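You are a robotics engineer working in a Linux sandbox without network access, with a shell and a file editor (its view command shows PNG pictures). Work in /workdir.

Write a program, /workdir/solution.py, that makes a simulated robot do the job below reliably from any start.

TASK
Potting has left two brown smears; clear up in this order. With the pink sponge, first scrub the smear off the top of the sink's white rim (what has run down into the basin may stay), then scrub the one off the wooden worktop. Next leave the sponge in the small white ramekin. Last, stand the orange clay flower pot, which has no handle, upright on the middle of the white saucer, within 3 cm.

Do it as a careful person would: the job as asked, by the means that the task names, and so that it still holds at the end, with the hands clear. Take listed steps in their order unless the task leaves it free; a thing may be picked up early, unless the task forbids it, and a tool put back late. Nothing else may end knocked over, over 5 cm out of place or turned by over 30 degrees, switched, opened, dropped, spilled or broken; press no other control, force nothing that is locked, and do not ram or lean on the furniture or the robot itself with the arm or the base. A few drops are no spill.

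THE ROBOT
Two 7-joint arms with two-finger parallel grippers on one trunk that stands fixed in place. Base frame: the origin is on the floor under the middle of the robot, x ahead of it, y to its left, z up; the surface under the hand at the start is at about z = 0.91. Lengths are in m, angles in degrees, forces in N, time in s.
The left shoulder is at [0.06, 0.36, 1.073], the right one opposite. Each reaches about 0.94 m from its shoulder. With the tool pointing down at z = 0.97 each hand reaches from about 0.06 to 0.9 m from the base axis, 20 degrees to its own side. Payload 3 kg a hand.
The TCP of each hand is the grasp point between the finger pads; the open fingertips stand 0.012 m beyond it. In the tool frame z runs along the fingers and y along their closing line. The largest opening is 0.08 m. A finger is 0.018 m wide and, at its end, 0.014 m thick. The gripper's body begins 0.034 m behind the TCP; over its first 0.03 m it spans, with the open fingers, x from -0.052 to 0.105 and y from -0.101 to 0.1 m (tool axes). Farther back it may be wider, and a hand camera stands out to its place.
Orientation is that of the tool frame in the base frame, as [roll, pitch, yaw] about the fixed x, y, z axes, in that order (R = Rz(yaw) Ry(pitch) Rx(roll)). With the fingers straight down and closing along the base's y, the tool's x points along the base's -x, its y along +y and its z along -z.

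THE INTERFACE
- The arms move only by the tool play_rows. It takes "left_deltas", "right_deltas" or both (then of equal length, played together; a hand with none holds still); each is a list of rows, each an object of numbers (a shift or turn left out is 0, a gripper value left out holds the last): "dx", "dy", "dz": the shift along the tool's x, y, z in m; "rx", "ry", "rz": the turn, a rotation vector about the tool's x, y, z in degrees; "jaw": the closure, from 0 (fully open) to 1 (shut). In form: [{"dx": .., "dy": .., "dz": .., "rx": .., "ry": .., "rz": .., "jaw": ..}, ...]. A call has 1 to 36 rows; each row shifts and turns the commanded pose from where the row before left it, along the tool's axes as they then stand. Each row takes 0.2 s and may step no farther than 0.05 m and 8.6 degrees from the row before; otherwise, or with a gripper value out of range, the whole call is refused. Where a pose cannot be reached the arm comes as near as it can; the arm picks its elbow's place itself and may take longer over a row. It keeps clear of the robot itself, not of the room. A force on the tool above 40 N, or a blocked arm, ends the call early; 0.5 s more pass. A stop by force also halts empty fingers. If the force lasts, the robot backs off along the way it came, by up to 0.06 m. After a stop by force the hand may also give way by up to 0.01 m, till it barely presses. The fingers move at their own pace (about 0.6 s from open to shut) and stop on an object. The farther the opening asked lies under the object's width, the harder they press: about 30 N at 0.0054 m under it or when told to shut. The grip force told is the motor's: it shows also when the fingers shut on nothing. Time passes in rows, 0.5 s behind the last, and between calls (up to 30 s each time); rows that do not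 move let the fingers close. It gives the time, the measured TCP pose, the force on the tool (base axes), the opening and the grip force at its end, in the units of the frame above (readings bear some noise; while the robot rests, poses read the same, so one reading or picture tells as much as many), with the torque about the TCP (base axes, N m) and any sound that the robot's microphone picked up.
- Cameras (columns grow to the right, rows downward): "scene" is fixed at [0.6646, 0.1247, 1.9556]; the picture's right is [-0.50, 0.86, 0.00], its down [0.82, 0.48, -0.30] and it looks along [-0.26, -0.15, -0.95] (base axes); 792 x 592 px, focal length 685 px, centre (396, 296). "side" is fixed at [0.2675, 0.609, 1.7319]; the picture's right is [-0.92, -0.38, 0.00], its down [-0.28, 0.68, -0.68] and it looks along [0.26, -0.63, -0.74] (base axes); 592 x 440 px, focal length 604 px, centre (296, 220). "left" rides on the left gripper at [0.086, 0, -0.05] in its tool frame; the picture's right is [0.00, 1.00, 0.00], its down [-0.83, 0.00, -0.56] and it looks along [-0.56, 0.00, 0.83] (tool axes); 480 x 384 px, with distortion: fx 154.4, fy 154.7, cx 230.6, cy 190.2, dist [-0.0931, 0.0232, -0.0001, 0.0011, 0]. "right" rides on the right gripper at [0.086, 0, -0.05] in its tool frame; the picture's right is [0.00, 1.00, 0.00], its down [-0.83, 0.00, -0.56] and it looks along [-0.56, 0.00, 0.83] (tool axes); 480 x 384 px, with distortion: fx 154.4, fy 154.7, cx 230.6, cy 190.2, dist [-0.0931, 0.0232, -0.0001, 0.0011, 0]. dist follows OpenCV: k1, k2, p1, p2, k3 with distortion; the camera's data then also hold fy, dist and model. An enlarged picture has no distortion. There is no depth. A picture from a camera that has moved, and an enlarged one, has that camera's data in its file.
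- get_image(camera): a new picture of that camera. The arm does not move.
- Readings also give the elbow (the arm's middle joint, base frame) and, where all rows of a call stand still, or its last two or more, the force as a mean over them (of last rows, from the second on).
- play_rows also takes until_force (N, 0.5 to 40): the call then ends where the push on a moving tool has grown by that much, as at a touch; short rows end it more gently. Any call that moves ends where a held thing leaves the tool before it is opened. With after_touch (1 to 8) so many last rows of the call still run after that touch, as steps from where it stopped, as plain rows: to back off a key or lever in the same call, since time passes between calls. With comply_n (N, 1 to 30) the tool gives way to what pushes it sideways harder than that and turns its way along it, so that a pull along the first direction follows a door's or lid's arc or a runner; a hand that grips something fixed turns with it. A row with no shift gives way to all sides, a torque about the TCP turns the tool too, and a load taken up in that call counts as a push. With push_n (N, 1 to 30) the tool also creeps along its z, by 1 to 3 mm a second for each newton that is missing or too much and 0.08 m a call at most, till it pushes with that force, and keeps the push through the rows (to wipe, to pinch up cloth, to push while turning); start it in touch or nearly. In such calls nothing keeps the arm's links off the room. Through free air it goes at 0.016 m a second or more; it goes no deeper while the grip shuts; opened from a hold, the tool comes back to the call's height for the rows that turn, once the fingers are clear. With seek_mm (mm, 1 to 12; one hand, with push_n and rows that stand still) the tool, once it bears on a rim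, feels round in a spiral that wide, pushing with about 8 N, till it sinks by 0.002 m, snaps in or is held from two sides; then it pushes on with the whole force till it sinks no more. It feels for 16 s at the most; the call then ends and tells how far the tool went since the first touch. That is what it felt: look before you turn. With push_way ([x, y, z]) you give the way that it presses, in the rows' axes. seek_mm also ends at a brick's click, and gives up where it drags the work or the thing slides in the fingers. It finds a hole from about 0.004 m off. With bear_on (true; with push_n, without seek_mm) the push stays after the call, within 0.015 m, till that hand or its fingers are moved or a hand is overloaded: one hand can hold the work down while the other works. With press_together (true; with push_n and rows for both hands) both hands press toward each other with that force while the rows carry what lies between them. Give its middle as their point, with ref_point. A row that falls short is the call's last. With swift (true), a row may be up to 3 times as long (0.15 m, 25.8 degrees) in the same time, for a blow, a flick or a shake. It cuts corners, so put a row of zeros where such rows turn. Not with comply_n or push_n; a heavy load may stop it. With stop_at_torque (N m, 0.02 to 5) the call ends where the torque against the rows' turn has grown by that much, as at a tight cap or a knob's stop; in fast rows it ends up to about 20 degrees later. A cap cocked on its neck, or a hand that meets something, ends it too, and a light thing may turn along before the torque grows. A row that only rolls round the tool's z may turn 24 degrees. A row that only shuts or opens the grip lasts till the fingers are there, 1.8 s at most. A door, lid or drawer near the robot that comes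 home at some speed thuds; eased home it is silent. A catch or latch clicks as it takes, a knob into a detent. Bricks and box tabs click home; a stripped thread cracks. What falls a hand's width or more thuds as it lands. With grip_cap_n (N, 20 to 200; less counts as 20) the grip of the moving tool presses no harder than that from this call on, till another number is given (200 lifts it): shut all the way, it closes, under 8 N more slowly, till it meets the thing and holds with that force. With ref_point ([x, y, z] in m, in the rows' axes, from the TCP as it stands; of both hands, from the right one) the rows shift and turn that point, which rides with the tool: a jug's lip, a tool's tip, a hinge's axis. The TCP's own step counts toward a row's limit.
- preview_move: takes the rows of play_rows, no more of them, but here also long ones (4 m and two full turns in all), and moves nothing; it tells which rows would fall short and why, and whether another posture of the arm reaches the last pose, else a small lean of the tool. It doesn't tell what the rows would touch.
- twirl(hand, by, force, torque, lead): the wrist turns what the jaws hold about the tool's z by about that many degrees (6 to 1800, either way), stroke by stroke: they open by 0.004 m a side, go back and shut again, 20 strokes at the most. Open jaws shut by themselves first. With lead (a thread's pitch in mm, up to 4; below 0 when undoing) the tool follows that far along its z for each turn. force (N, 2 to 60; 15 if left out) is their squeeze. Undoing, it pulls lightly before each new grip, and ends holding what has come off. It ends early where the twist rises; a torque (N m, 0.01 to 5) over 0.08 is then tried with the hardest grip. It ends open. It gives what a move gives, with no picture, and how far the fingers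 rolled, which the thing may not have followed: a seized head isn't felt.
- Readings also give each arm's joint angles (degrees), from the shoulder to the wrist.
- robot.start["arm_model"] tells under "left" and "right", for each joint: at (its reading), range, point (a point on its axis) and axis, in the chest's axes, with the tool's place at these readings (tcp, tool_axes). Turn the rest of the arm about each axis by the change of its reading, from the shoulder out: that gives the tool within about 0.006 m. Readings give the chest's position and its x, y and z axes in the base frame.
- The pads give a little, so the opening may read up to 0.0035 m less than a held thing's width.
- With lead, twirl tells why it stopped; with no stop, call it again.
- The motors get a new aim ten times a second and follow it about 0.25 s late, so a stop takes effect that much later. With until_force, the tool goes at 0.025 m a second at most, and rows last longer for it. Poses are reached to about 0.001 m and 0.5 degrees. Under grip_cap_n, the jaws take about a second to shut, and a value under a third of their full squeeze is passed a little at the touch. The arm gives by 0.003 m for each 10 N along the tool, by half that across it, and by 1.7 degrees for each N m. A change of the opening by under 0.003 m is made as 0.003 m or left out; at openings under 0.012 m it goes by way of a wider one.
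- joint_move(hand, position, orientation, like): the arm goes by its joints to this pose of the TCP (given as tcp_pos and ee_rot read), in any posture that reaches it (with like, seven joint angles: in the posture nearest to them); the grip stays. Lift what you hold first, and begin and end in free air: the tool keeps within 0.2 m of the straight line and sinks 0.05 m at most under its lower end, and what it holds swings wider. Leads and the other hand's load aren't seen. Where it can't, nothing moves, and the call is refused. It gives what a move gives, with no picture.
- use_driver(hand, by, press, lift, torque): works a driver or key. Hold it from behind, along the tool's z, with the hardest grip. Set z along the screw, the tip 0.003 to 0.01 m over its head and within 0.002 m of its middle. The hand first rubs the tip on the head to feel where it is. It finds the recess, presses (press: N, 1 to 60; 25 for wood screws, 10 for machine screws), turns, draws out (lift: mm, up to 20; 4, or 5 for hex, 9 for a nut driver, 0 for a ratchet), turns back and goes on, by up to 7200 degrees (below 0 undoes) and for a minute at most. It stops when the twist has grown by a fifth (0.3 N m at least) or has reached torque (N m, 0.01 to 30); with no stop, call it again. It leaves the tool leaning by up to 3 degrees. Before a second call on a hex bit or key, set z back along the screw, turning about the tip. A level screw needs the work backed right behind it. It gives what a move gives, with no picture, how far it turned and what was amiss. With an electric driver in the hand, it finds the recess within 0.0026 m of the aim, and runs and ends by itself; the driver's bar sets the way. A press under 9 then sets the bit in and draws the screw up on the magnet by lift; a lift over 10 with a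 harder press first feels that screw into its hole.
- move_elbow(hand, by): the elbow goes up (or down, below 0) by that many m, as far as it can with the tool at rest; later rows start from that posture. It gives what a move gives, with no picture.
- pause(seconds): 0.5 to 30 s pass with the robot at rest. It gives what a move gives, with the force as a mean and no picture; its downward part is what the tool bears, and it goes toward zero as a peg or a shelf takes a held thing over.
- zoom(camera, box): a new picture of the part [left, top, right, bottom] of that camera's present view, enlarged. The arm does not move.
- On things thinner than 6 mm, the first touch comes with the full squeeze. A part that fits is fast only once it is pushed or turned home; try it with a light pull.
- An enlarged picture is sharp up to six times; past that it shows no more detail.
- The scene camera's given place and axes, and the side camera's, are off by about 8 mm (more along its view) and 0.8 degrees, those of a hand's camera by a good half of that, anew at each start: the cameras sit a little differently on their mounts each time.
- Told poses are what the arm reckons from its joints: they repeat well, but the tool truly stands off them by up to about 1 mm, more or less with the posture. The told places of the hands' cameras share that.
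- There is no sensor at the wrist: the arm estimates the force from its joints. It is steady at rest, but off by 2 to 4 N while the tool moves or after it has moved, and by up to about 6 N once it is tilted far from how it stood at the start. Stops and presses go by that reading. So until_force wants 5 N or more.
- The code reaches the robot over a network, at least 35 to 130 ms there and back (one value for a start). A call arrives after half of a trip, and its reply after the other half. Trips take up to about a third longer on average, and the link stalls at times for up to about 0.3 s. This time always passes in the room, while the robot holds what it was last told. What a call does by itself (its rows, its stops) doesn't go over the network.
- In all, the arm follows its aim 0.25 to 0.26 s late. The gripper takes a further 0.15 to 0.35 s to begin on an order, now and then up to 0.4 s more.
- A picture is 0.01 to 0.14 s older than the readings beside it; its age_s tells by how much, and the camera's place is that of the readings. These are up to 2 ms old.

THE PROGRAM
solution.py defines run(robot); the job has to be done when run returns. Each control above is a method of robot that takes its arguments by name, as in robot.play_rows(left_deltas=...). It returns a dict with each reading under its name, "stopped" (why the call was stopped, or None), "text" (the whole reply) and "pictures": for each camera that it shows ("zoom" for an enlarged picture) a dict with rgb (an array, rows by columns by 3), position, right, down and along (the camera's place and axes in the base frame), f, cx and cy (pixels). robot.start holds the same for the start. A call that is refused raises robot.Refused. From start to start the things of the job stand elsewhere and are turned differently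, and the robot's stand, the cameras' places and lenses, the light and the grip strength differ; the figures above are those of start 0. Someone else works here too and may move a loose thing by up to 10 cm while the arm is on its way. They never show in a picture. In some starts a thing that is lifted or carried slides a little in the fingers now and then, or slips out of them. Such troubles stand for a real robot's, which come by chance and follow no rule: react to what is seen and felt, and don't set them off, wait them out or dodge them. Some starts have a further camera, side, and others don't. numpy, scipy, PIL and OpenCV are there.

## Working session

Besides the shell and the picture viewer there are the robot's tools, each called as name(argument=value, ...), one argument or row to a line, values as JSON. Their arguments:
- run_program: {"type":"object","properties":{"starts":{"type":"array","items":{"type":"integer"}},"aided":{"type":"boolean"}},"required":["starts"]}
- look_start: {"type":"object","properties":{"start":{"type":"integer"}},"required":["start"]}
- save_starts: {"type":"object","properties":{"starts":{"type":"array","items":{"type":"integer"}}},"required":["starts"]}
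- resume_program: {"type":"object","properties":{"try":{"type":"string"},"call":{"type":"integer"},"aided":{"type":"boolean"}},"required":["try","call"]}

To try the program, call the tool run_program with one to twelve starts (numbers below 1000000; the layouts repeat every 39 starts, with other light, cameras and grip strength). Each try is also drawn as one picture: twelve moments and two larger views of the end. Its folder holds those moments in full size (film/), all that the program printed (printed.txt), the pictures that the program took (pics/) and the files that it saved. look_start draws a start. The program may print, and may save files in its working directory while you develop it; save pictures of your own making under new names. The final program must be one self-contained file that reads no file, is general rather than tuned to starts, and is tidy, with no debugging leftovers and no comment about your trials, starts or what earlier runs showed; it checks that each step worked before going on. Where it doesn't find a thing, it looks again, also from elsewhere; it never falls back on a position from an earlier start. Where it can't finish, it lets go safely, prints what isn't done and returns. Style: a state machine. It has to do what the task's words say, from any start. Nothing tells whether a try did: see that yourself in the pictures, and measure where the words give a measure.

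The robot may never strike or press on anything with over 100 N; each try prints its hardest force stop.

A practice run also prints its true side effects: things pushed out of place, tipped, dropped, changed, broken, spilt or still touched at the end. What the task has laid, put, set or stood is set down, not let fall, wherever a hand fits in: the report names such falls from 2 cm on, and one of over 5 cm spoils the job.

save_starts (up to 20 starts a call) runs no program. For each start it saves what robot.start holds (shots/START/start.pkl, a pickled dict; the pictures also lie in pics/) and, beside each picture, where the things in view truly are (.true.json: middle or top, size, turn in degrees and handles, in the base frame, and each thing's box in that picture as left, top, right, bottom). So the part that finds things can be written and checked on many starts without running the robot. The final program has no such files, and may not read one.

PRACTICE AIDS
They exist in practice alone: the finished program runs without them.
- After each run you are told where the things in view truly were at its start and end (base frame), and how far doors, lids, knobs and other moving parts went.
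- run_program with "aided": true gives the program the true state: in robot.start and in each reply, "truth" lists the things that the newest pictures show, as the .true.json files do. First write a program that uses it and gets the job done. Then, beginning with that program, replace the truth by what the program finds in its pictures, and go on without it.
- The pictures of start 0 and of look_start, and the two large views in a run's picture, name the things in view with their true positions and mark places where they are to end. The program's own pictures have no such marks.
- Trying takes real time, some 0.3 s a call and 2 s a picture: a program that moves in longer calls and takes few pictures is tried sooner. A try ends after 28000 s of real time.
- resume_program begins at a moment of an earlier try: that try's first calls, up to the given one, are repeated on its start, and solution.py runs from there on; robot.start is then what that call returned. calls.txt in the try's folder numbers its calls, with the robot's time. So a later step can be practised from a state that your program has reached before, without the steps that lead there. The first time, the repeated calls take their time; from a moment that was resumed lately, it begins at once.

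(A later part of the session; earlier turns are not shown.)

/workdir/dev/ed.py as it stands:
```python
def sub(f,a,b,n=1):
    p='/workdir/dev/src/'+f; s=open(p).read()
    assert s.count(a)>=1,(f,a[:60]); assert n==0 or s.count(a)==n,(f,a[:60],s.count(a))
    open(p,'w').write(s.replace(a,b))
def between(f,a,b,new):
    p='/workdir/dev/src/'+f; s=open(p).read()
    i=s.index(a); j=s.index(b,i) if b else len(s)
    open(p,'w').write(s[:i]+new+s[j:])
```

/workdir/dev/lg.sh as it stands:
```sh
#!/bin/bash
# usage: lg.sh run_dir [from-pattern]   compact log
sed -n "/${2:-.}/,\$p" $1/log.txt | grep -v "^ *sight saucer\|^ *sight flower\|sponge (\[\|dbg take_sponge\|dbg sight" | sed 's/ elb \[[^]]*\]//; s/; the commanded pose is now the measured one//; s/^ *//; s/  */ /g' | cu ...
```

run_program(
  starts=[5,30,14,3,12,17,18,21,22,23,25,27],
  aided=true,
)

```text
start 5: the program ran to its end; ended at 151 s after 82 calls; force stops 0; side effects: none; picture: runs/016_start5/film.png
truly, at the start (base frame, m): pink sponge middle [0.38, -0.02, 0.923]; ramekin middle [0.507, -0.011, 0.933], turned -51.0 degrees; flower pot middle [0.396, -0.203, 0.95], turned -82.0 degrees; saucer middle [0.672, -0.099, 0.92], turned 89.0 degrees; kettle lid middle [0.605, -0.337, 1.125], turned to -0.0 degrees (shut 0.0, open 82.0); kettle middle [0.595, -0.363, 1.024], turned -110.0 degrees; tap spout middle [0.712, 0.345, 1.175], turned to 0.0 degrees (shut -50.0, open 50.0); kettle switch middle [0.496, -0.352, 0.948], turned to 0.0 degrees (shut 0.0, open 14.0); sink plug middle [0.78, 0.12, 0.947], turned -90.0 degrees; kettle base middle [0.606, -0.333, 0.921], turned -110.0 degrees; cold tap middle [0.78, 0.274, 0.97], turned to 0.0 degrees (shut 0.0, open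 90.0); kettle plug middle [0.821, -0.45, 1.114], turned -90.0 degrees; fox planter middle [0.893, 0.087, 1.068], turned -90.0 degrees; kettle socket switch middle [0.829, -0.476, 1.149], turned to 9.0 degrees (shut -9.0, open 9.0); red mug middle [0.356, -0.397, 0.956], turned -70.0 degrees; vinegar cruet middle [0.913, 0.22, 1.085], turned -90.0 degrees
truly, at the end (base frame, m): pink sponge middle [0.508, -0.011, 0.933]; ramekin middle [0.508, -0.01, 0.933], turned -52.0 degrees; flower pot middle [0.672, -0.099, 0.959], turned -80.0 degrees; saucer middle [0.672, -0.099, 0.92], turned 89.0 degrees; kettle lid middle [0.605, -0.337, 1.125], turned to -0.0 degrees (shut 0.0, open 82.0); long spoon middle [0.36, -0.28, 0.913], turned -82.0 degrees; kettle switch middle [0.496, -0.352, 0.948], turned to 0.0 degrees (shut 0.0, open 14.0); red mug middle [0.356, -0.397, 0.956], turned -70.0 degrees; kettle middle [0.595, -0.363, 1.024], turned -110.0 degrees; kettle base middle [0.606, -0.333, 0.921], turned -110.0 degrees; tap spout middle [0.712, 0.345, 1.175], turned to 0.0 degrees (shut -50.0, open 50.0)
truly, parts that move: kettle lid turns from 0 (shut) to 82 (open) degrees: -0 at the start, -0 to -0 on the way, -0 at the end; tap spout turns from -50 (shut) to 50 (open) degrees: 0 at the start, 0 to 0 on the way, 0 at the end; kettle switch turns from 0 (shut) to 14 (open) degrees: 0 at the start, 0 to 0 on the way, 0 at the end; cold tap turns from 0 (shut) to 90 (open) degrees: 0 at the start, 0 to 0 on the way, 0 at the end; kettle socket switch turns from -9 (shut) to 9 (open) degrees: 9 at the start, 9 to 9 on the way, 9 at the end; salad spinner lid turns from 0 (shut) to 100 (open) degrees: -0 at the start, -0 to -0 on the way, -0 at the end; salad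 spinner basket turns from 0 (shut) to 360 (open) degrees: -0 at the start, -0 to -0 on the way, -0 at the end
done ['POT', 'RIM', 'SPONGE', 'WORKTOP'] visits {} cpu 6

start 30: the program ran to its end; ended at 231 s after 126 calls; force stops 0; side effects: none; picture: runs/016_start30/film.png
truly, at the start (base frame, m): pink sponge middle [0.38, -0.12, 0.923]; ramekin middle [0.46, -0.118, 0.933], turned -91.0 degrees; flower pot middle [0.403, -0.237, 0.95], turned 83.0 degrees; saucer middle [0.679, -0.23, 0.92], turned -92.0 degrees; kettle lid middle [0.605, -0.437, 1.125], turned to -0.0 degrees (shut 0.0, open 82.0); kettle switch middle [0.496, -0.452, 0.948], turned to 0.0 degrees (shut 0.0, open 14.0); kettle middle [0.595, -0.463, 1.024], turned -110.0 degrees; red mug middle [0.356, -0.498, 0.956], turned -70.0 degrees; long spoon middle [0.36, -0.38, 0.913], turned -82.0 degrees; kettle base middle [0.606, -0.433, 0.921], turned -110.0 degrees; tap spout middle [0.712, 0.245, 1.175], turned to 0.0 degrees (shut -50.0, open 50.0); salad spinner lid middle [0.388, -0.74, 1.051], turned to -0.0 degrees (shut 0.0, open 100.0); salad spinner basket middle [0.39, -0.74, 0.968], turned to -0.0 degrees (shut 0.0, open 360.0); kettle plug middle [0.821, -0.55, 1.114], turned -90.0 degrees; kettle socket switch middle [0.829, -0.576, 1.149], turned to 9.0 degrees (shut -9.0, open 9.0); sink plug middle [0.78, 0.02, 0.947], turned -90.0 degrees
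truly, at the end (base frame, m): pink sponge middle [0.461, -0.117, 0.933]; ramekin middle [0.461, -0.117, 0.933], turned -92.0 degrees; flower pot middle [0.679, -0.229, 0.959], turned 88.0 degrees; saucer middle [0.679, -0.23, 0.92], turned -92.0 degrees; kettle lid middle [0.605, -0.437, 1.125], turned to -0.0 degrees (shut 0.0, open 82.0); long spoon middle [0.36, -0.38, 0.913], turned -82.0 degrees; kettle switch middle [0.496, -0.452, 0.948], turned to 0.0 degrees (shut 0.0, open 14.0); kettle middle [0.595, -0.463, 1.024], turned -110.0 degrees; red mug middle [0.356, -0.498, 0.956], turned -70.0 degrees; kettle base middle [0.606, -0.433, 0.921], turned -110.0 degrees
truly, parts that move: kettle lid turns from 0 (shut) to 82 (open) degrees: -0 at the start, -0 to -0 on the way, -0 at the end; kettle switch turns from 0 (shut) to 14 (open) degrees: 0 at the start, 0 to 0 on the way, 0 at the end; tap spout turns from -50 (shut) to 50 (open) degrees: 0 at the start, 0 to 0 on the way, 0 at the end; salad spinner lid turns from 0 (shut) to 100 (open) degrees: -0 at the start, -0 to -0 on the way, -0 at the end; salad spinner basket turns from 0 (shut) to 360 (open) degrees: -0 at the start, -0 to -0 on the way, -0 at the end; kettle socket switch turns from -9 (shut) to 9 (open) degrees: 9 at the start, 9 to 9 on the way, 9 at the end; cold tap turns from 0 (shut) to 90 (open) degrees: 0 at the start, 0 to 0 on the way, 0 at the end; hot tap turns from 0 (shut) to 90 (open) degrees: 0 at the start, 0 to 0 on the way, 0 at the end
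done ['POT', 'RIM', 'SPONGE', 'WORKTOP'] visits {'TAKE_SPONGE': 5, 'RECOVER': 3, 'TAKE_POT': 2} cpu 7

start 14: the program ran to its end; ended at 179 s after 100 calls; force stops 0; side effects: none; picture: runs/016_start14/film.png
truly, at the start (base frame, m): pink sponge middle [0.38, 0.03, 0.923]; ramekin middle [0.589, 0.014, 0.933], turned -77.0 degrees; flower pot middle [0.472, 0.008, 0.95], turned 6.0 degrees; saucer middle [0.747, -0.043, 0.92], turned -95.0 degrees; kettle lid middle [0.605, -0.287, 1.125], turned to -0.0 degrees (shut 0.0, open 82.0); tap spout middle [0.712, 0.395, 1.175], turned to 0.0 degrees (shut -50.0, open 50.0); kettle plug middle [0.821, -0.4, 1.114], turned -90.0 degrees; kettle middle [0.595, -0.313, 1.024], turned -110.0 degrees; cold tap middle [0.78, 0.324, 0.97], turned to 0.0 degrees (shut 0.0, open 90.0); kettle base middle [0.606, -0.283, 0.921], turned -110.0 degrees; kettle switch middle [0.496, -0.302, 0.948], turned to 0.0 degrees (shut 0.0, open 14.0); vinegar cruet middle [0.913, 0.27, 1.085], turned -90.0 degrees; kettle cord middle [0.787, -0.381, 0.963]; fox planter middle [0.893, 0.137, 1.068], turned -90.0 degrees; sink plug middle [0.78, 0.17, 0.947], turned -90.0 degrees; young spider plant middle [0.946, 0.38, 1.102], turned -90.0 degrees
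truly, at the end (base frame, m): pink sponge middle [0.585, 0.016, 0.933]; ramekin middle [0.585, 0.016, 0.933], turned -77.0 degrees; flower pot middle [0.747, -0.043, 0.959], turned 1.0 degrees; saucer middle [0.747, -0.044, 0.92], turned -94.0 degrees; kettle lid middle [0.605, -0.287, 1.125], turned to -0.0 degrees (shut 0.0, open 82.0); red mug middle [0.356, -0.347, 0.956], turned -70.0 degrees; kettle switch middle [0.496, -0.302, 0.948], turned to 0.0 degrees (shut 0.0, open 14.0); long spoon middle [0.36, -0.23, 0.913], turned -82.0 degrees; kettle middle [0.595, -0.313, 1.024], turned -110.0 degrees; kettle base middle [0.606, -0.283, 0.921], turned -110.0 degrees; tap spout middle [0.712, 0.395, 1.175], turned to 0.0 degrees (shut -50.0, open 50.0); salad spinner lid middle [0.389, -0.59, 1.051], turned to -0.0 degrees (shut 0.0, open 100.0)
truly, parts that move: kettle lid turns from 0 (shut) to 82 (open) degrees: -0 at the start, -0 to -0 on the way, -0 at the end; tap spout turns from -50 (shut) to 50 (open) degrees: 0 at the start, 0 to 0 on the way, 0 at the end; cold tap turns from 0 (shut) to 90 (open) degrees: 0 at the start, 0 to 0 on the way, 0 at the end; kettle switch turns from 0 (shut) to 14 (open) degrees: 0 at the start, 0 to 0 on the way, 0 at the end; salad spinner lid turns from 0 (shut) to 100 (open) degrees: -0 at the start, -0 to -0 on the way, -0 at the end; salad spinner basket turns from 0 (shut) to 360 (open) degrees: -0 at the start, -0 to -0 on the way, -0 at the end; kettle socket switch turns from -9 (shut) to 9 (open) degrees: 9 at the start, 9 to 9 on the way, 9 at the end
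done ['POT', 'RIM', 'SPONGE', 'WORKTOP'] visits {'TAKE_SPONGE': 2} cpu 7

start 3: the program ran to its end; ended at 167 s after 86 calls; force stops 0; side effects: none; picture: runs/016_start3/film.png
truly, at the start (base frame, m): pink sponge middle [0.38, -0.02, 0.923]; ramekin middle [0.514, -0.007, 0.933], turned -14.0 degrees; flower pot middle [0.51, -0.136, 0.95], turned -88.0 degrees; saucer middle [0.668, -0.035, 0.92], turned 78.0 degrees; kettle lid middle [0.605, -0.337, 1.125], turned to -0.0 degrees (shut 0.0, open 82.0); tap spout middle [0.712, 0.345, 1.175], turned to 0.0 degrees (shut -50.0, open 50.0); kettle middle [0.595, -0.363, 1.024], turned -110.0 degrees; cold tap middle [0.78, 0.274, 0.97], turned to 0.0 degrees (shut 0.0, open 90.0); sink plug middle [0.78, 0.12, 0.947], turned -90.0 degrees; fox planter middle [0.893, 0.087, 1.068], turned -90.0 degrees; vinegar cruet middle [0.913, 0.22, 1.085], turned -90.0 degrees; kettle switch middle [0.496, -0.352, 0.948], turned to 0.0 degrees (shut 0.0, open 14.0); kettle plug middle [0.821, -0.45, 1.114], turned -90.0 degrees; kettle base middle [0.606, -0.333, 0.921], turned -110.0 degrees; young spider plant middle [0.946, 0.33, 1.102], turned -90.0 degrees; hot tap middle [0.78, 0.416, 0.97], turned to 0.0 degrees (shut 0.0, open 90.0)
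truly, at the end (base frame, m): pink sponge middle [0.513, -0.006, 0.934]; ramekin middle [0.513, -0.005, 0.933], turned -14.0 degrees; flower pot middle [0.668, -0.035, 0.959], turned -92.0 degrees; saucer middle [0.668, -0.036, 0.92], turned 78.0 degrees; kettle lid middle [0.605, -0.337, 1.125], turned to -0.0 degrees (shut 0.0, open 82.0); long spoon middle [0.36, -0.28, 0.913], turned -82.0 degrees; kettle switch middle [0.496, -0.352, 0.948], turned to 0.0 degrees (shut 0.0, open 14.0); red mug middle [0.356, -0.398, 0.956], turned -70.0 degrees; kettle middle [0.595, -0.363, 1.024], turned -110.0 degrees; kettle base middle [0.606, -0.333, 0.921], turned -110.0 degrees; tap spout middle [0.712, 0.345, 1.175], turned to 0.0 degrees (shut -50.0, open 50.0)
truly, parts that move: kettle lid turns from 0 (shut) to 82 (open) degrees: -0 at the start, -0 to -0 on the way, -0 at the end; tap spout turns from -50 (shut) to 50 (open) degrees: 0 at the start, 0 to 0 on the way, 0 at the end; cold tap turns from 0 (shut) to 90 (open) degrees: 0 at the start, 0 to 0 on the way, 0 at the end; kettle switch turns from 0 (shut) to 14 (open) degrees: 0 at the start, 0 to 0 on the way, 0 at the end; hot tap turns from 0 (shut) to 90 (open) degrees: 0 at the start, 0 to 0 on the way, 0 at the end; salad spinner lid turns from 0 (shut) to 100 (open) degrees: -0 at the start, -0 to -0 on the way, -0 at the end
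done ['POT', 'RIM', 'SPONGE', 'WORKTOP'] visits {} cpu 6

start 12: the program ran to its end; ended at 166 s after 82 calls; force stops 0; side effects: none; picture: runs/016_start12/film.png
truly, at the start (base frame, m): pink sponge middle [0.43, -0.07, 0.923]; ramekin middle [0.619, -0.064, 0.933], turned -173.0 degrees; flower pot middle [0.557, -0.194, 0.95], turned 166.0 degrees; saucer middle [0.823, -0.103, 0.92], turned 108.0 degrees; kettle lid middle [0.655, -0.387, 1.125], turned to -0.0 degrees (shut 0.0, open 82.0); tap spout middle [0.762, 0.295, 1.175], turned to 0.0 degrees (shut -50.0, open 50.0); kettle middle [0.645, -0.413, 1.024], turned -110.0 degrees; kettle switch middle [0.546, -0.402, 0.948], turned to 0.0 degrees (shut 0.0, open 14.0); cold tap middle [0.83, 0.224, 0.97], turned to 0.0 degrees (shut 0.0, open 90.0); kettle base middle [0.656, -0.383, 0.921], turned -110.0 degrees; sink plug middle [0.83, 0.07, 0.947], turned -90.0 degrees; kettle plug middle [0.871, -0.5, 1.114], turned -90.0 degrees; red mug middle [0.406, -0.447, 0.956], turned -70.0 degrees; long spoon middle [0.41, -0.33, 0.913], turned -82.0 degrees; fox planter middle [0.943, 0.037, 1.068], turned -90.0 degrees; vinegar cruet middle [0.963, 0.17, 1.085], turned -90.0 degrees
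truly, at the end (base frame, m): pink sponge middle [0.62, -0.063, 0.934]; ramekin middle [0.619, -0.063, 0.933], turned -174.0 degrees; flower pot middle [0.823, -0.103, 0.959], turned 177.0 degrees; saucer middle [0.823, -0.103, 0.92], turned 108.0 degrees; kettle lid middle [0.655, -0.387, 1.125], turned to -0.0 degrees (shut 0.0, open 82.0); long spoon middle [0.41, -0.33, 0.913], turned -82.0 degrees; red mug middle [0.406, -0.447, 0.956], turned -70.0 degrees; kettle switch middle [0.546, -0.402, 0.948], turned to 0.0 degrees (shut 0.0, open 14.0); kettle middle [0.645, -0.413, 1.024], turned -110.0 degrees; kettle base middle [0.656, -0.383, 0.921], turned -110.0 degrees
truly, parts that move: kettle lid turns from 0 (shut) to 82 (open) degrees: -0 at the start, -0 to -0 on the way, -0 at the end; tap spout turns from -50 (shut) to 50 (open) degrees: 0 at the start, 0 to 0 on the way, 0 at the end; kettle switch turns from 0 (shut) to 14 (open) degrees: 0 at the start, 0 to 0 on the way, 0 at the end; cold tap turns from 0 (shut) to 90 (open) degrees: 0 at the start, 0 to 0 on the way, 0 at the end; kettle socket switch turns from -9 (shut) to 9 (open) degrees: 9 at the start, 9 to 9 on the way, 9 at the end; salad spinner lid turns from 0 (shut) to 100 (open) degrees: -0 at the start, -0 to -0 on the way, -0 at the end; hot tap turns from 0 (shut) to 90 (open) degrees: 0 at the start, 0 to 0 on the way, 0 at the end
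done ['POT', 'RIM', 'SPONGE', 'WORKTOP'] visits {} cpu 6

start 17: the program ran to its end; ended at 170 s after 82 calls; force stops 0; side effects: none; picture: runs/016_start17/film.png
truly, at the start (base frame, m): pink sponge middle [0.43, -0.07, 0.923]; ramekin middle [0.542, -0.048, 0.933], turned 68.0 degrees; flower pot middle [0.471, -0.213, 0.95], turned 99.0 degrees; saucer middle [0.776, -0.103, 0.92], turned 157.0 degrees; kettle lid middle [0.655, -0.387, 1.125], turned to -0.0 degrees (shut 0.0, open 82.0); kettle switch middle [0.546, -0.402, 0.948], turned to 0.0 degrees (shut 0.0, open 14.0); tap spout middle [0.762, 0.295, 1.175], turned to 0.0 degrees (shut -50.0, open 50.0); kettle middle [0.645, -0.413, 1.024], turned -110.0 degrees; red mug middle [0.406, -0.448, 0.956], turned -70.0 degrees; long spoon middle [0.41, -0.33, 0.913], turned -82.0 degrees; kettle base middle [0.656, -0.383, 0.921], turned -110.0 degrees; sink plug middle [0.83, 0.07, 0.947], turned -90.0 degrees; cold tap middle [0.83, 0.224, 0.97], turned to 0.0 degrees (shut 0.0, open 90.0); salad spinner lid middle [0.438, -0.69, 1.051], turned to -0.0 degrees (shut 0.0, open 100.0); fox planter middle [0.943, 0.037, 1.068], turned -90.0 degrees; vinegar cruet middle [0.963, 0.17, 1.085], turned -90.0 degrees
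truly, at the end (base frame, m): pink sponge middle [0.542, -0.048, 0.934]; ramekin middle [0.542, -0.047, 0.933], turned 68.0 degrees; flower pot middle [0.777, -0.103, 0.959], turned 96.0 degrees; saucer middle [0.776, -0.104, 0.92], turned 157.0 degrees; kettle lid middle [0.655, -0.387, 1.125], turned to -0.0 degrees (shut 0.0, open 82.0); long spoon middle [0.41, -0.33, 0.913], turned -82.0 degrees; red mug middle [0.406, -0.448, 0.956], turned -70.0 degrees; kettle switch middle [0.546, -0.402, 0.948], turned to 0.0 degrees (shut 0.0, open 14.0); kettle middle [0.645, -0.413, 1.024], turned -110.0 degrees; kettle base middle [0.656, -0.383, 0.921], turned -110.0 degrees
truly, parts that move: kettle lid turns from 0 (shut) to 82 (open) degrees: -0 at the start, -0 to -0 on the way, -0 at the end; kettle switch turns from 0 (shut) to 14 (open) degrees: 0 at the start, 0 to 0 on the way, 0 at the end; tap spout turns from -50 (shut) to 50 (open) degrees: 0 at the start, 0 to 0 on the way, 0 at the end; cold tap turns from 0 (shut) to 90 (open) degrees: 0 at the start, 0 to 0 on the way, 0 at the end; salad spinner lid turns from 0 (shut) to 100 (open) degrees: -0 at the start, -0 to -0 on the way, -0 at the end; salad spinner basket turns from 0 (shut) to 360 (open) degrees: -0 at the start, -0 to -0 on the way, -0 at the end
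done ['POT', 'RIM', 'SPONGE', 'WORKTOP'] visits {} cpu 6

start 18: the program ran to its end; ended at 162 s after 84 calls; force stops 0; side effects: none; picture: runs/016_start18/film.png
truly, at the start (base frame, m): pink sponge middle [0.38, -0.02, 0.923]; ramekin middle [0.486, -0.045, 0.933], turned 94.0 degrees; flower pot middle [0.48, -0.17, 0.95], turned -90.0 degrees; saucer middle [0.742, -0.078, 0.92], turned -21.0 degrees; kettle lid middle [0.605, -0.337, 1.125], turned to -0.0 degrees (shut 0.0, open 82.0); kettle middle [0.595, -0.363, 1.024], turned -110.0 degrees; kettle switch middle [0.496, -0.352, 0.948], turned to 0.0 degrees (shut 0.0, open 14.0); tap spout middle [0.712, 0.345, 1.175], turned to 0.0 degrees (shut -50.0, open 50.0); kettle base middle [0.606, -0.333, 0.921], turned -110.0 degrees; red mug middle [0.356, -0.397, 0.956], turned -70.0 degrees; long spoon middle [0.36, -0.28, 0.913], turned -82.0 degrees; sink plug middle [0.78, 0.12, 0.947], turned -90.0 degrees; kettle plug middle [0.821, -0.45, 1.114], turned -90.0 degrees; cold tap middle [0.78, 0.274, 0.97], turned to 0.0 degrees (shut 0.0, open 90.0); kettle socket switch middle [0.829, -0.476, 1.149], turned to 9.0 degrees (shut -9.0, open 9.0); fox planter middle [0.893, 0.087, 1.068], turned -90.0 degrees
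truly, at the end (base frame, m): pink sponge middle [0.487, -0.045, 0.934]; ramekin middle [0.486, -0.045, 0.933], turned 95.0 degrees; flower pot middle [0.743, -0.078, 0.959], turned -92.0 degrees; saucer middle [0.742, -0.079, 0.92], turned -21.0 degrees; kettle lid middle [0.605, -0.337, 1.125], turned to -0.0 degrees (shut 0.0, open 82.0); long spoon middle [0.36, -0.28, 0.913], turned -82.0 degrees; kettle switch middle [0.496, -0.352, 0.948], turned to 0.0 degrees (shut 0.0, open 14.0); red mug middle [0.356, -0.397, 0.956], turned -70.0 degrees; kettle middle [0.595, -0.363, 1.024], turned -110.0 degrees; kettle base middle [0.606, -0.333, 0.921], turned -110.0 degrees; tap spout middle [0.712, 0.345, 1.175], turned to 0.0 degrees (shut -50.0, open 50.0)
truly, parts that move: kettle lid turns from 0 (shut) to 82 (open) degrees: -0 at the start, -0 to -0 on the way, -0 at the end; kettle switch turns from 0 (shut) to 14 (open) degrees: 0 at the start, 0 to 0 on the way, 0 at the end; tap spout turns from -50 (shut) to 50 (open) degrees: 0 at the start, 0 to 0 on the way, 0 at the end; cold tap turns from 0 (shut) to 90 (open) degrees: 0 at the start, 0 to 0 on the way, 0 at the end; kettle socket switch turns from -9 (shut) to 9 (open) degrees: 9 at the start, 9 to 9 on the way, 9 at the end; salad spinner lid turns from 0 (shut) to 100 (open) degrees: -0 at the start, -0 to -0 on the way, -0 at the end
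done ['POT', 'RIM', 'SPONGE', 'WORKTOP'] visits {} cpu 6

start 21: the program ran to its end; ended at 193 s after 100 calls; force stops 0; side effects: none; picture: runs/016_start21/film.png
truly, at the start (base frame, m): pink sponge middle [0.38, -0.02, 0.923]; ramekin middle [0.477, 0.002, 0.933], turned -84.0 degrees; flower pot middle [0.416, -0.201, 0.95], turned 10.0 degrees; saucer middle [0.719, -0.025, 0.92], turned -6.0 degrees; kettle lid middle [0.605, -0.337, 1.125], turned to -0.0 degrees (shut 0.0, open 82.0); tap spout middle [0.712, 0.345, 1.175], turned to 0.0 degrees (shut -50.0, open 50.0); kettle middle [0.595, -0.363, 1.024], turned -110.0 degrees; kettle switch middle [0.496, -0.352, 0.948], turned to 0.0 degrees (shut 0.0, open 14.0); kettle socket switch middle [0.829, -0.476, 1.149], turned to 9.0 degrees (shut -9.0, open 9.0); kettle plug middle [0.821, -0.45, 1.114], turned -90.0 degrees; sink plug middle [0.78, 0.12, 0.947], turned -90.0 degrees; cold tap middle [0.78, 0.274, 0.97], turned to 0.0 degrees (shut 0.0, open 90.0); kettle base middle [0.606, -0.333, 0.921], turned -110.0 degrees; fox planter middle [0.893, 0.087, 1.068], turned -90.0 degrees; red mug middle [0.356, -0.397, 0.956], turned -70.0 degrees; salad spinner lid middle [0.389, -0.64, 1.051], turned to -0.0 degrees (shut 0.0, open 100.0)
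truly, at the end (base frame, m): pink sponge middle [0.478, 0.002, 0.934]; ramekin middle [0.478, 0.003, 0.933], turned -85.0 degrees; flower pot middle [0.719, -0.025, 0.959], turned 6.0 degrees; saucer middle [0.719, -0.025, 0.92], turned -7.0 degrees; kettle lid middle [0.605, -0.337, 1.125], turned to -0.0 degrees (shut 0.0, open 82.0); long spoon middle [0.36, -0.28, 0.913], turned -82.0 degrees; kettle switch middle [0.496, -0.352, 0.948], turned to 0.0 degrees (shut 0.0, open 14.0); red mug middle [0.356, -0.397, 0.956], turned -70.0 degrees; kettle middle [0.595, -0.363, 1.024], turned -110.0 degrees; kettle base middle [0.606, -0.333, 0.921], turned -110.0 degrees; tap spout middle [0.712, 0.345, 1.175], turned to 0.0 degrees (shut -50.0, open 50.0)
truly, parts that move: kettle lid turns from 0 (shut) to 82 (open) degrees: -0 at the start, -0 to -0 on the way, -0 at the end; tap spout turns from -50 (shut) to 50 (open) degrees: 0 at the start, 0 to 0 on the way, 0 at the end; kettle switch turns from 0 (shut) to 14 (open) degrees: 0 at the start, 0 to 0 on the way, 0 at the end; kettle socket switch turns from -9 (shut) to 9 (open) degrees: 9 at the start, 9 to 9 on the way, 9 at the end; cold tap turns from 0 (shut) to 90 (open) degrees: 0 at the start, 0 to 0 on the way, 0 at the end; salad spinner lid turns from 0 (shut) to 100 (open) degrees: -0 at the start, -0 to -0 on the way, -0 at the end; salad spinner basket turns from 0 (shut) to 360 (open) degrees: -0 at the start, -0 to -0 on the way, -0 at the end; hot tap turns from 0 (shut) to 90 (open) degrees: 0 at the start, 0 to 0 on the way, 0 at the end
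done ['POT', 'RIM', 'SPONGE', 'WORKTOP'] visits {'TAKE_SPONGE': 2} cpu 6

start 22: the program ran to its end; ended at 167 s after 83 calls; force stops 0; side effects: none; picture: runs/016_start22/film.png
truly, at the start (base frame, m): pink sponge middle [0.38, -0.02, 0.923]; ramekin middle [0.518, -0.012, 0.933], turned -74.0 degrees; flower pot middle [0.439, -0.147, 0.95], turned -169.0 degrees; saucer middle [0.727, -0.064, 0.92], turned 141.0 degrees; kettle lid middle [0.605, -0.337, 1.125], turned to -0.0 degrees (shut 0.0, open 82.0); kettle middle [0.595, -0.363, 1.024], turned -110.0 degrees; kettle switch middle [0.496, -0.352, 0.948], turned to 0.0 degrees (shut 0.0, open 14.0); red mug middle [0.356, -0.398, 0.956], turned -70.0 degrees; long spoon middle [0.36, -0.28, 0.913], turned -82.0 degrees; tap spout middle [0.712, 0.345, 1.175], turned to 0.0 degrees (shut -50.0, open 50.0); kettle base middle [0.606, -0.333, 0.921], turned -110.0 degrees; kettle plug middle [0.821, -0.45, 1.114], turned -90.0 degrees; sink plug middle [0.78, 0.12, 0.947], turned -90.0 degrees; salad spinner lid middle [0.388, -0.64, 1.051], turned to -0.0 degrees (shut 0.0, open 100.0); cold tap middle [0.78, 0.274, 0.97], turned to 0.0 degrees (shut 0.0, open 90.0); fox planter middle [0.893, 0.087, 1.068], turned -90.0 degrees
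truly, at the end (base frame, m): pink sponge middle [0.519, -0.012, 0.934]; ramekin middle [0.518, -0.012, 0.933], turned -73.0 degrees; flower pot middle [0.727, -0.063, 0.959], turned -169.0 degrees; saucer middle [0.727, -0.064, 0.92], turned 141.0 degrees; kettle lid middle [0.605, -0.337, 1.125], turned to -0.0 degrees (shut 0.0, open 82.0); long spoon middle [0.36, -0.28, 0.913], turned -82.0 degrees; kettle switch middle [0.496, -0.352, 0.948], turned to 0.0 degrees (shut 0.0, open 14.0); red mug middle [0.356, -0.398, 0.956], turned -70.0 degrees; kettle middle [0.595, -0.363, 1.024], turned -110.0 degrees; kettle base middle [0.606, -0.333, 0.921], turned -110.0 degrees; tap spout middle [0.712, 0.345, 1.175], turned to 0.0 degrees (shut -50.0, open 50.0)
truly, parts that move: kettle lid turns from 0 (shut) to 82 (open) degrees: -0 at the start, -0 to -0 on the way, -0 at the end; kettle switch turns from 0 (shut) to 14 (open) degrees: 0 at the start, 0 to 0 on the way, 0 at the end; tap spout turns from -50 (shut) to 50 (open) degrees: 0 at the start, 0 to 0 on the way, 0 at the end; salad spinner lid turns from 0 (shut) to 100 (open) degrees: -0 at the start, -0 to -0 on the way, -0 at the end; cold tap turns from 0 (shut) to 90 (open) degrees: 0 at the start, 0 to 0 on the way, 0 at the end; kettle socket switch turns from -9 (shut) to 9 (open) degrees: 9 at the start, 9 to 9 on the way, 9 at the end; salad spinner basket turns from 0 (shut) to 360 (open) degrees: -0 at the start, -0 to -0 on the way, -0 at the end
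done ['POT', 'RIM', 'SPONGE', 'WORKTOP'] visits {} cpu 6

start 23: the program ran to its end; ended at 169 s after 88 calls; force stops 0; side effects: none; picture: runs/016_start23/film.png
truly, at the start (base frame, m): pink sponge middle [0.38, -0.07, 0.923]; ramekin middle [0.489, -0.093, 0.933], turned -31.0 degrees; flower pot middle [0.48, -0.22, 0.95], turned -90.0 degrees; saucer middle [0.692, -0.175, 0.92], turned 98.0 degrees; kettle lid middle [0.605, -0.387, 1.125], turned to -0.0 degrees (shut 0.0, open 82.0); red mug middle [0.356, -0.448, 0.956], turned -70.0 degrees; tap spout middle [0.712, 0.295, 1.175], turned to 0.0 degrees (shut -50.0, open 50.0); kettle switch middle [0.496, -0.402, 0.948], turned to 0.0 degrees (shut 0.0, open 14.0); long spoon middle [0.36, -0.33, 0.913], turned -82.0 degrees; kettle middle [0.595, -0.413, 1.024], turned -110.0 degrees; sink plug middle [0.78, 0.07, 0.947], turned -90.0 degrees; fox planter middle [0.893, 0.037, 1.068], turned -90.0 degrees; kettle base middle [0.606, -0.383, 0.921], turned -110.0 degrees; cold tap middle [0.78, 0.224, 0.97], turned to 0.0 degrees (shut 0.0, open 90.0); salad spinner lid middle [0.388, -0.69, 1.051], turned to -0.0 degrees (shut 0.0, open 100.0); vinegar cruet middle [0.913, 0.17, 1.085], turned -90.0 degrees
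truly, at the end (base frame, m): pink sponge middle [0.564, -0.125, 0.933]; ramekin middle [0.564, -0.125, 0.933], turned -31.0 degrees; flower pot middle [0.692, -0.175, 0.959], turned -92.0 degrees; saucer middle [0.692, -0.175, 0.92], turned 98.0 degrees; kettle lid middle [0.605, -0.387, 1.125], turned to -0.0 degrees (shut 0.0, open 82.0); long spoon middle [0.36, -0.33, 0.913], turned -82.0 degrees; kettle switch middle [0.496, -0.402, 0.948], turned to 0.0 degrees (shut 0.0, open 14.0); red mug middle [0.356, -0.448, 0.956], turned -70.0 degrees; kettle middle [0.595, -0.413, 1.024], turned -110.0 degrees; kettle base middle [0.606, -0.383, 0.921], turned -110.0 degrees; tap spout middle [0.712, 0.295, 1.175], turned to 0.0 degrees (shut -50.0, open 50.0)
truly, parts that move: kettle lid turns from 0 (shut) to 82 (open) degrees: -0 at the start, -0 to -0 on the way, -0 at the end; tap spout turns from -50 (shut) to 50 (open) degrees: 0 at the start, 0 to 0 on the way, 0 at the end; kettle switch turns from 0 (shut) to 14 (open) degrees: 0 at the start, 0 to 0 on the way, 0 at the end; cold tap turns from 0 (shut) to 90 (open) degrees: 0 at the start, 0 to 0 on the way, 0 at the end; salad spinner lid turns from 0 (shut) to 100 (open) degrees: -0 at the start, -0 to -0 on the way, -0 at the end; salad spinner basket turns from 0 (shut) to 360 (open) degrees: -0 at the start, -0 to -0 on the way, -0 at the end
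done ['POT', 'RIM', 'SPONGE', 'WORKTOP'] visits {'LEAVE_SPONGE': 2} cpu 6

start 25: the program ran to its end; ended at 203 s after 115 calls; force stops 0; side effects: none; picture: runs/016_start25/film.png
truly, at the start (base frame, m): pink sponge middle [0.43, -0.07, 0.923]; ramekin middle [0.531, -0.06, 0.933], turned 164.0 degrees; flower pot middle [0.463, -0.232, 0.95], turned -95.0 degrees; saucer middle [0.736, -0.116, 0.92], turned 17.0 degrees; kettle lid middle [0.655, -0.387, 1.125], turned to -0.0 degrees (shut 0.0, open 82.0); kettle switch middle [0.546, -0.402, 0.948], turned to 0.0 degrees (shut 0.0, open 14.0); kettle middle [0.645, -0.413, 1.024], turned -110.0 degrees; red mug middle [0.406, -0.447, 0.956], turned -70.0 degrees; long spoon middle [0.41, -0.33, 0.913], turned -82.0 degrees; tap spout middle [0.762, 0.295, 1.175], turned to 0.0 degrees (shut -50.0, open 50.0); kettle base middle [0.656, -0.383, 0.921], turned -110.0 degrees; salad spinner lid middle [0.439, -0.69, 1.051], turned to -0.0 degrees (shut 0.0, open 100.0); sink plug middle [0.83, 0.07, 0.947], turned -90.0 degrees; cold tap middle [0.83, 0.224, 0.97], turned to 0.0 degrees (shut 0.0, open 90.0); fox planter middle [0.943, 0.037, 1.068], turned -90.0 degrees; kettle plug middle [0.871, -0.5, 1.114], turned -90.0 degrees
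truly, at the end (base frame, m): pink sponge middle [0.59, -0.129, 0.933]; ramekin middle [0.589, -0.128, 0.933], turned 164.0 degrees; flower pot middle [0.736, -0.116, 0.959], turned -92.0 degrees; saucer middle [0.736, -0.117, 0.92], turned 16.0 degrees; kettle lid middle [0.655, -0.387, 1.125], turned to -0.0 degrees (shut 0.0, open 82.0); long spoon middle [0.41, -0.33, 0.913], turned -82.0 degrees; red mug middle [0.406, -0.447, 0.956], turned -70.0 degrees; kettle switch middle [0.546, -0.402, 0.948], turned to 0.0 degrees (shut 0.0, open 14.0); kettle middle [0.645, -0.413, 1.024], turned -110.0 degrees; kettle base middle [0.656, -0.383, 0.921], turned -110.0 degrees
truly, parts that move: kettle lid turns from 0 (shut) to 82 (open) degrees: -0 at the start, -0 to -0 on the way, -0 at the end; kettle switch turns from 0 (shut) to 14 (open) degrees: 0 at the start, 0 to 0 on the way, 0 at the end; tap spout turns from -50 (shut) to 50 (open) degrees: 0 at the start, 0 to 0 on the way, 0 at the end; salad spinner lid turns from 0 (shut) to 100 (open) degrees: -0 at the start, -0 to -0 on the way, -0 at the end; cold tap turns from 0 (shut) to 90 (open) degrees: 0 at the start, 0 to 0 on the way, 0 at the end; salad spinner basket turns from 0 (shut) to 360 (open) degrees: -0 at the start, -0 to -0 on the way, -0 at the end; kettle socket switch turns from -9 (shut) to 9 (open) degrees: 9 at the start, 9 to 9 on the way, 9 at the end
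done ['POT', 'RIM', 'SPONGE', 'WORKTOP'] visits {'TAKE_SPONGE': 7, 'RECOVER': 5} cpu 6

start 27: the program ran to its end; ended at 174 s after 83 calls; force stops 0; side effects: none; picture: runs/016_start27/film.png
truly, at the start (base frame, m): pink sponge middle [0.43, -0.07, 0.923]; ramekin middle [0.54, -0.042, 0.933], turned -20.0 degrees; flower pot middle [0.477, -0.201, 0.95], turned -14.0 degrees; saucer middle [0.756, -0.073, 0.92], turned -96.0 degrees; kettle lid middle [0.655, -0.387, 1.125], turned to -0.0 degrees (shut 0.0, open 82.0); kettle middle [0.645, -0.413, 1.024], turned -110.0 degrees; kettle switch middle [0.546, -0.402, 0.948], turned to 0.0 degrees (shut 0.0, open 14.0); tap spout middle [0.762, 0.295, 1.175], turned to 0.0 degrees (shut -50.0, open 50.0); kettle base middle [0.656, -0.383, 0.921], turned -110.0 degrees; red mug middle [0.406, -0.447, 0.956], turned -70.0 degrees; sink plug middle [0.83, 0.07, 0.947], turned -90.0 degrees; cold tap middle [0.83, 0.224, 0.97], turned to 0.0 degrees (shut 0.0, open 90.0); long spoon middle [0.41, -0.33, 0.913], turned -82.0 degrees; kettle plug middle [0.871, -0.5, 1.114], turned -90.0 degrees; kettle socket switch middle [0.879, -0.526, 1.149], turned to 9.0 degrees (shut -9.0, open 9.0); fox planter middle [0.943, 0.037, 1.068], turned -90.0 degrees
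truly, at the end (base frame, m): pink sponge middle [0.539, -0.043, 0.933]; ramekin middle [0.54, -0.042, 0.933], turned -21.0 degrees; flower pot middle [0.757, -0.073, 0.959], turned -3.0 degrees; saucer middle [0.756, -0.074, 0.92], turned -96.0 degrees; kettle lid middle [0.655, -0.387, 1.125], turned to -0.0 degrees (shut 0.0, open 82.0); long spoon middle [0.41, -0.33, 0.913], turned -82.0 degrees; red mug middle [0.406, -0.447, 0.956], turned -70.0 degrees; kettle switch middle [0.546, -0.402, 0.948], turned to 0.0 degrees (shut 0.0, open 14.0); kettle middle [0.645, -0.413, 1.024], turned -110.0 degrees; kettle base middle [0.656, -0.383, 0.921], turned -110.0 degrees
truly, parts that move: kettle lid turns from 0 (shut) to 82 (open) degrees: -0 at the start, -0 to -0 on the way, -0 at the end; kettle switch turns from 0 (shut) to 14 (open) degrees: 0 at the start, 0 to 0 on the way, 0 at the end; tap spout turns from -50 (shut) to 50 (open) degrees: 0 at the start, 0 to 0 on the way, 0 at the end; cold tap turns from 0 (shut) to 90 (open) degrees: 0 at the start, 0 to 0 on the way, 0 at the end; kettle socket switch turns from -9 (shut) to 9 (open) degrees: 9 at the start, 9 to 9 on the way, 9 at the end; salad spinner lid turns from 0 (shut) to 100 (open) degrees: -0 at the start, -0 to -0 on the way, -0 at the end; salad spinner basket turns from 0 (shut) to 360 (open) degrees: -0 at the start, -0 to -0 on the way, -0 at the end; hot tap turns from 0 (shut) to 90 (open) degrees: 0 at the start, 0 to 0 on the way, 0 at the end
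done ['POT', 'RIM', 'SPONGE', 'WORKTOP'] visits {} cpu 5
```

```bash
cd /workdir; dev/lg.sh runs/016_start25 TAKE_SPONGE | cut -c1-200 | head -70
```

```text
19.6 TAKE_SPONGE
pic 7 [0.487, -0.103, 1.04, -29.897, -0.4] op 0.08 gf 0.1 F [-0.6 1.3 0.2] 
25.9 setback: the saucer has moved
25.9 RECOVER
27.3 TAKE_SPONGE
pic 8 [0.488, -0.103, 1.04, -30.4, 0.2] op 0.08 gf 0.0 F [0.1 1.7 0. ] 
28.5 setback: the saucer has moved
28.5 RECOVER
29.9 TAKE_SPONGE
pic 9 [0.464, -0.127, 1.04, -59.701, 0.3] op 0.08 gf 0.1 F [-0.5 2. 0.8] 
sight ramekin ([0.5321, -0.0589], 'err', [1.1, 1.1])
pic 10 [0.431, -0.069, 0.966, -0.099, -0.4] op 0.08 gf 0.0 F [-1.4 2.7 0.8] amekin[0.589, -0.13, 0.933]
pic 11 [0.431, -0.069, 0.936, -0.099, 0.3] op 0.08 gf 0.1 F [0.1 0.4 1.4] 
STOP stopped in row 2 (right hand): the held thing left the tool [ 0.4306 -0.0687 0.9504 -0.0995 0.3 ] [-0.7 1.7 -0.7] 0.0493 2.9
pic 12 [0.431, -0.069, 0.95, -0.099, 0.3] op 0.0493 gf 2.2 F [-0.3 1.3 -0.5] sponge[0.43, -0.069, 0.93]
43.3 LAY_SPONGE_DOWN
pic 13 [0.407, -0.074, 0.968, -0.199, 0.3] op 0.0493 gf 2.4 F [ 0. 2.3 -0.6] sponge[0.406, -0.074, 0.948]
dbg check_load 0.9921228830248129
50.2 TAKE_SPONGE
pic 14 [0.463, -0.107, 1.04, -30.199, 0.2] op 0.0797 gf 0.1 F [-1.2 1.4 -0.8] sponge[0.406, -0.074, 0.923]
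52.5 setback: the saucer has moved
52.5 RECOVER
54.0 TAKE_SPONGE
pic 15 [0.439, -0.131, 1.04, -60.001, 0.3] op 0.0797 gf 0.0 F [ 0.6 0.8 -0.2] 
55.7 setback: the saucer has moved
55.7 RECOVER
57.2 TAKE_SPONGE
pic 16 [0.439, -0.132, 1.039, -60.2, -0.1] op 0.0797 gf 0.1 F [-0.8 0. -0.3] 
sight ramekin ([0.5899, -0.1289], 'err', [0.9, 1.1])
58.3 setback: the ramekin has moved
58.3 RECOVER
59.8 TAKE_SPONGE
pic 17 [0.44, -0.131, 1.04, -60.2, -0.1] op 0.0797 gf 0.0 F [-0.3 1.4 2.1] 
sight ramekin ([0.59, -0.1289], 'err', [1.0, 1.1])
pic 18 [0.406, -0.072, 0.967, -90.3, 0.0] op 0.0576 gf 0.0 F [-0.3 1.8 0.5] 
pic 19 [0.407, -0.073, 0.936, -90.299, -0.3] op 0.0576 gf 0.0 F [-1.7 1.3 0.3] 
STOP stopped in row 3 (right hand): the held thing left the tool [ 0.4066 -0.0728 0.9375 -90.2997 -0.1 ] [-1.9 1.6 1.5] 0.0253 5.3
pic 20 [0.406, -0.073, 0.951, -90.3, -0.1] op 0.0253 gf 4.6 F [-0.9 1. 1.2] sponge[0.406, -0.074, 0.934]
72.5 SCRUB_RIM
pic 21 [0.382, 0.016, 0.973, -89.901, -0.1] op 0.0253 gf 4.6 F [-1.6 1.1 1.4] sponge[0.382, 0.015, 0.957]
dbg check_load 0.9857029388403494
pic 22 [0.381, -0.048, 0.986, -90.0, 0.1] op 0.0253 gf 4.9 F [-2. 1.5 -1.7] sponge[0.381, -0.05, 0.969]
dbg check_load 0.9755424063116371
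dbg rim_smear arr(136, 23) med|.|=0.008 max=0.023
96.1 SCRUB_WORKTOP
pic 23 [0.336, -0.181, 0.953, 14.702, 0.3] op 0.0253 gf 5.0 F [-0.5 1. -0.4] sponge[0.337, -0.18, 0.936]
dbg check_load 0.9676145339652449
pic 24 [0.34, -0.246, 0.979, -89.7, -0.1] op 0.0253 gf 5.1 F [-0.1 -0.1 -0.5] sponge[0.34, -0.247, 0.962]
dbg check_load 0.9856057576969213
dbg worktop_rest arr(138, 148) med|.|=0.011 max=0.093
133.4 LEAVE_SPONGE
pic 25 [0.591, -0.133, 0.999, -89.7, 0.0] op 0.0253 gf 4.8 F [-2.6 -0.1 0.1] sponge[0.59, -0.134, 0.983]
dbg check_load 0.9775502166207168
sight ramekin ([0.5901, -0.1294], 'err', [1.1, 0.6])
sight ramekin ([0.5901, -0.1294], 'err', [1.1, 0.6])
pic 26 [0.59, -0.132, 0.986, -90.3, -0.1] op 0.0253 gf 5.0 F [-1.7 0.9 1.7] sponge[0.59, -0.134, 0.97]
dbg check_load 0.9565551710880431
sight ramekin ([0.5903, -0.1297], 'err', [1.3, 0.3])
sight ramekin ([0.5903, -0.1297], 'err', [1.3, 0.3])
pic 27 [0.59, -0.132, 0.97, -90.3, 0.0] op 0.0253 gf 5.0 F [-1.4 2.5 0.3] sponge[0.59, -0.134, 0.957]
sight ramekin ([0.5906, -0.1312], 'err', [1.6, -0.2])
147.2 PRESS_SPONGE_IN
pic 28 [0.59, -0.144, 0.999, -89.9, -0.2] op 0.0 gf 27.8 F [-1.2 -0.1 -0.7] sponge[0.589, -0.136, 0.947]
sight ramekin ([0.5907, -0.1312], 'err', [1.7, -0.2])
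sight ramekin ([0.5907, -0.1312], 'err', [1.7, -0.2])
156.8 CHECK_SPONGE
pic 29 [0.623, -0.189, 1.024, -59.9, 0.0] op 0.0 gf 27.9 F [-1.3 -0.3 0.6] sponge[0.59, -0.129, 0.933] amekin[0.589, -0.128, 0.933]
sight ramekin ([0.5906, -0.1278], 'err', [1.6, 0.2])
sight ramekin ([0.5906, -0.1278], 'err', [1.6, 0.2])
dbg check_sponge 0.03358776377917496
```

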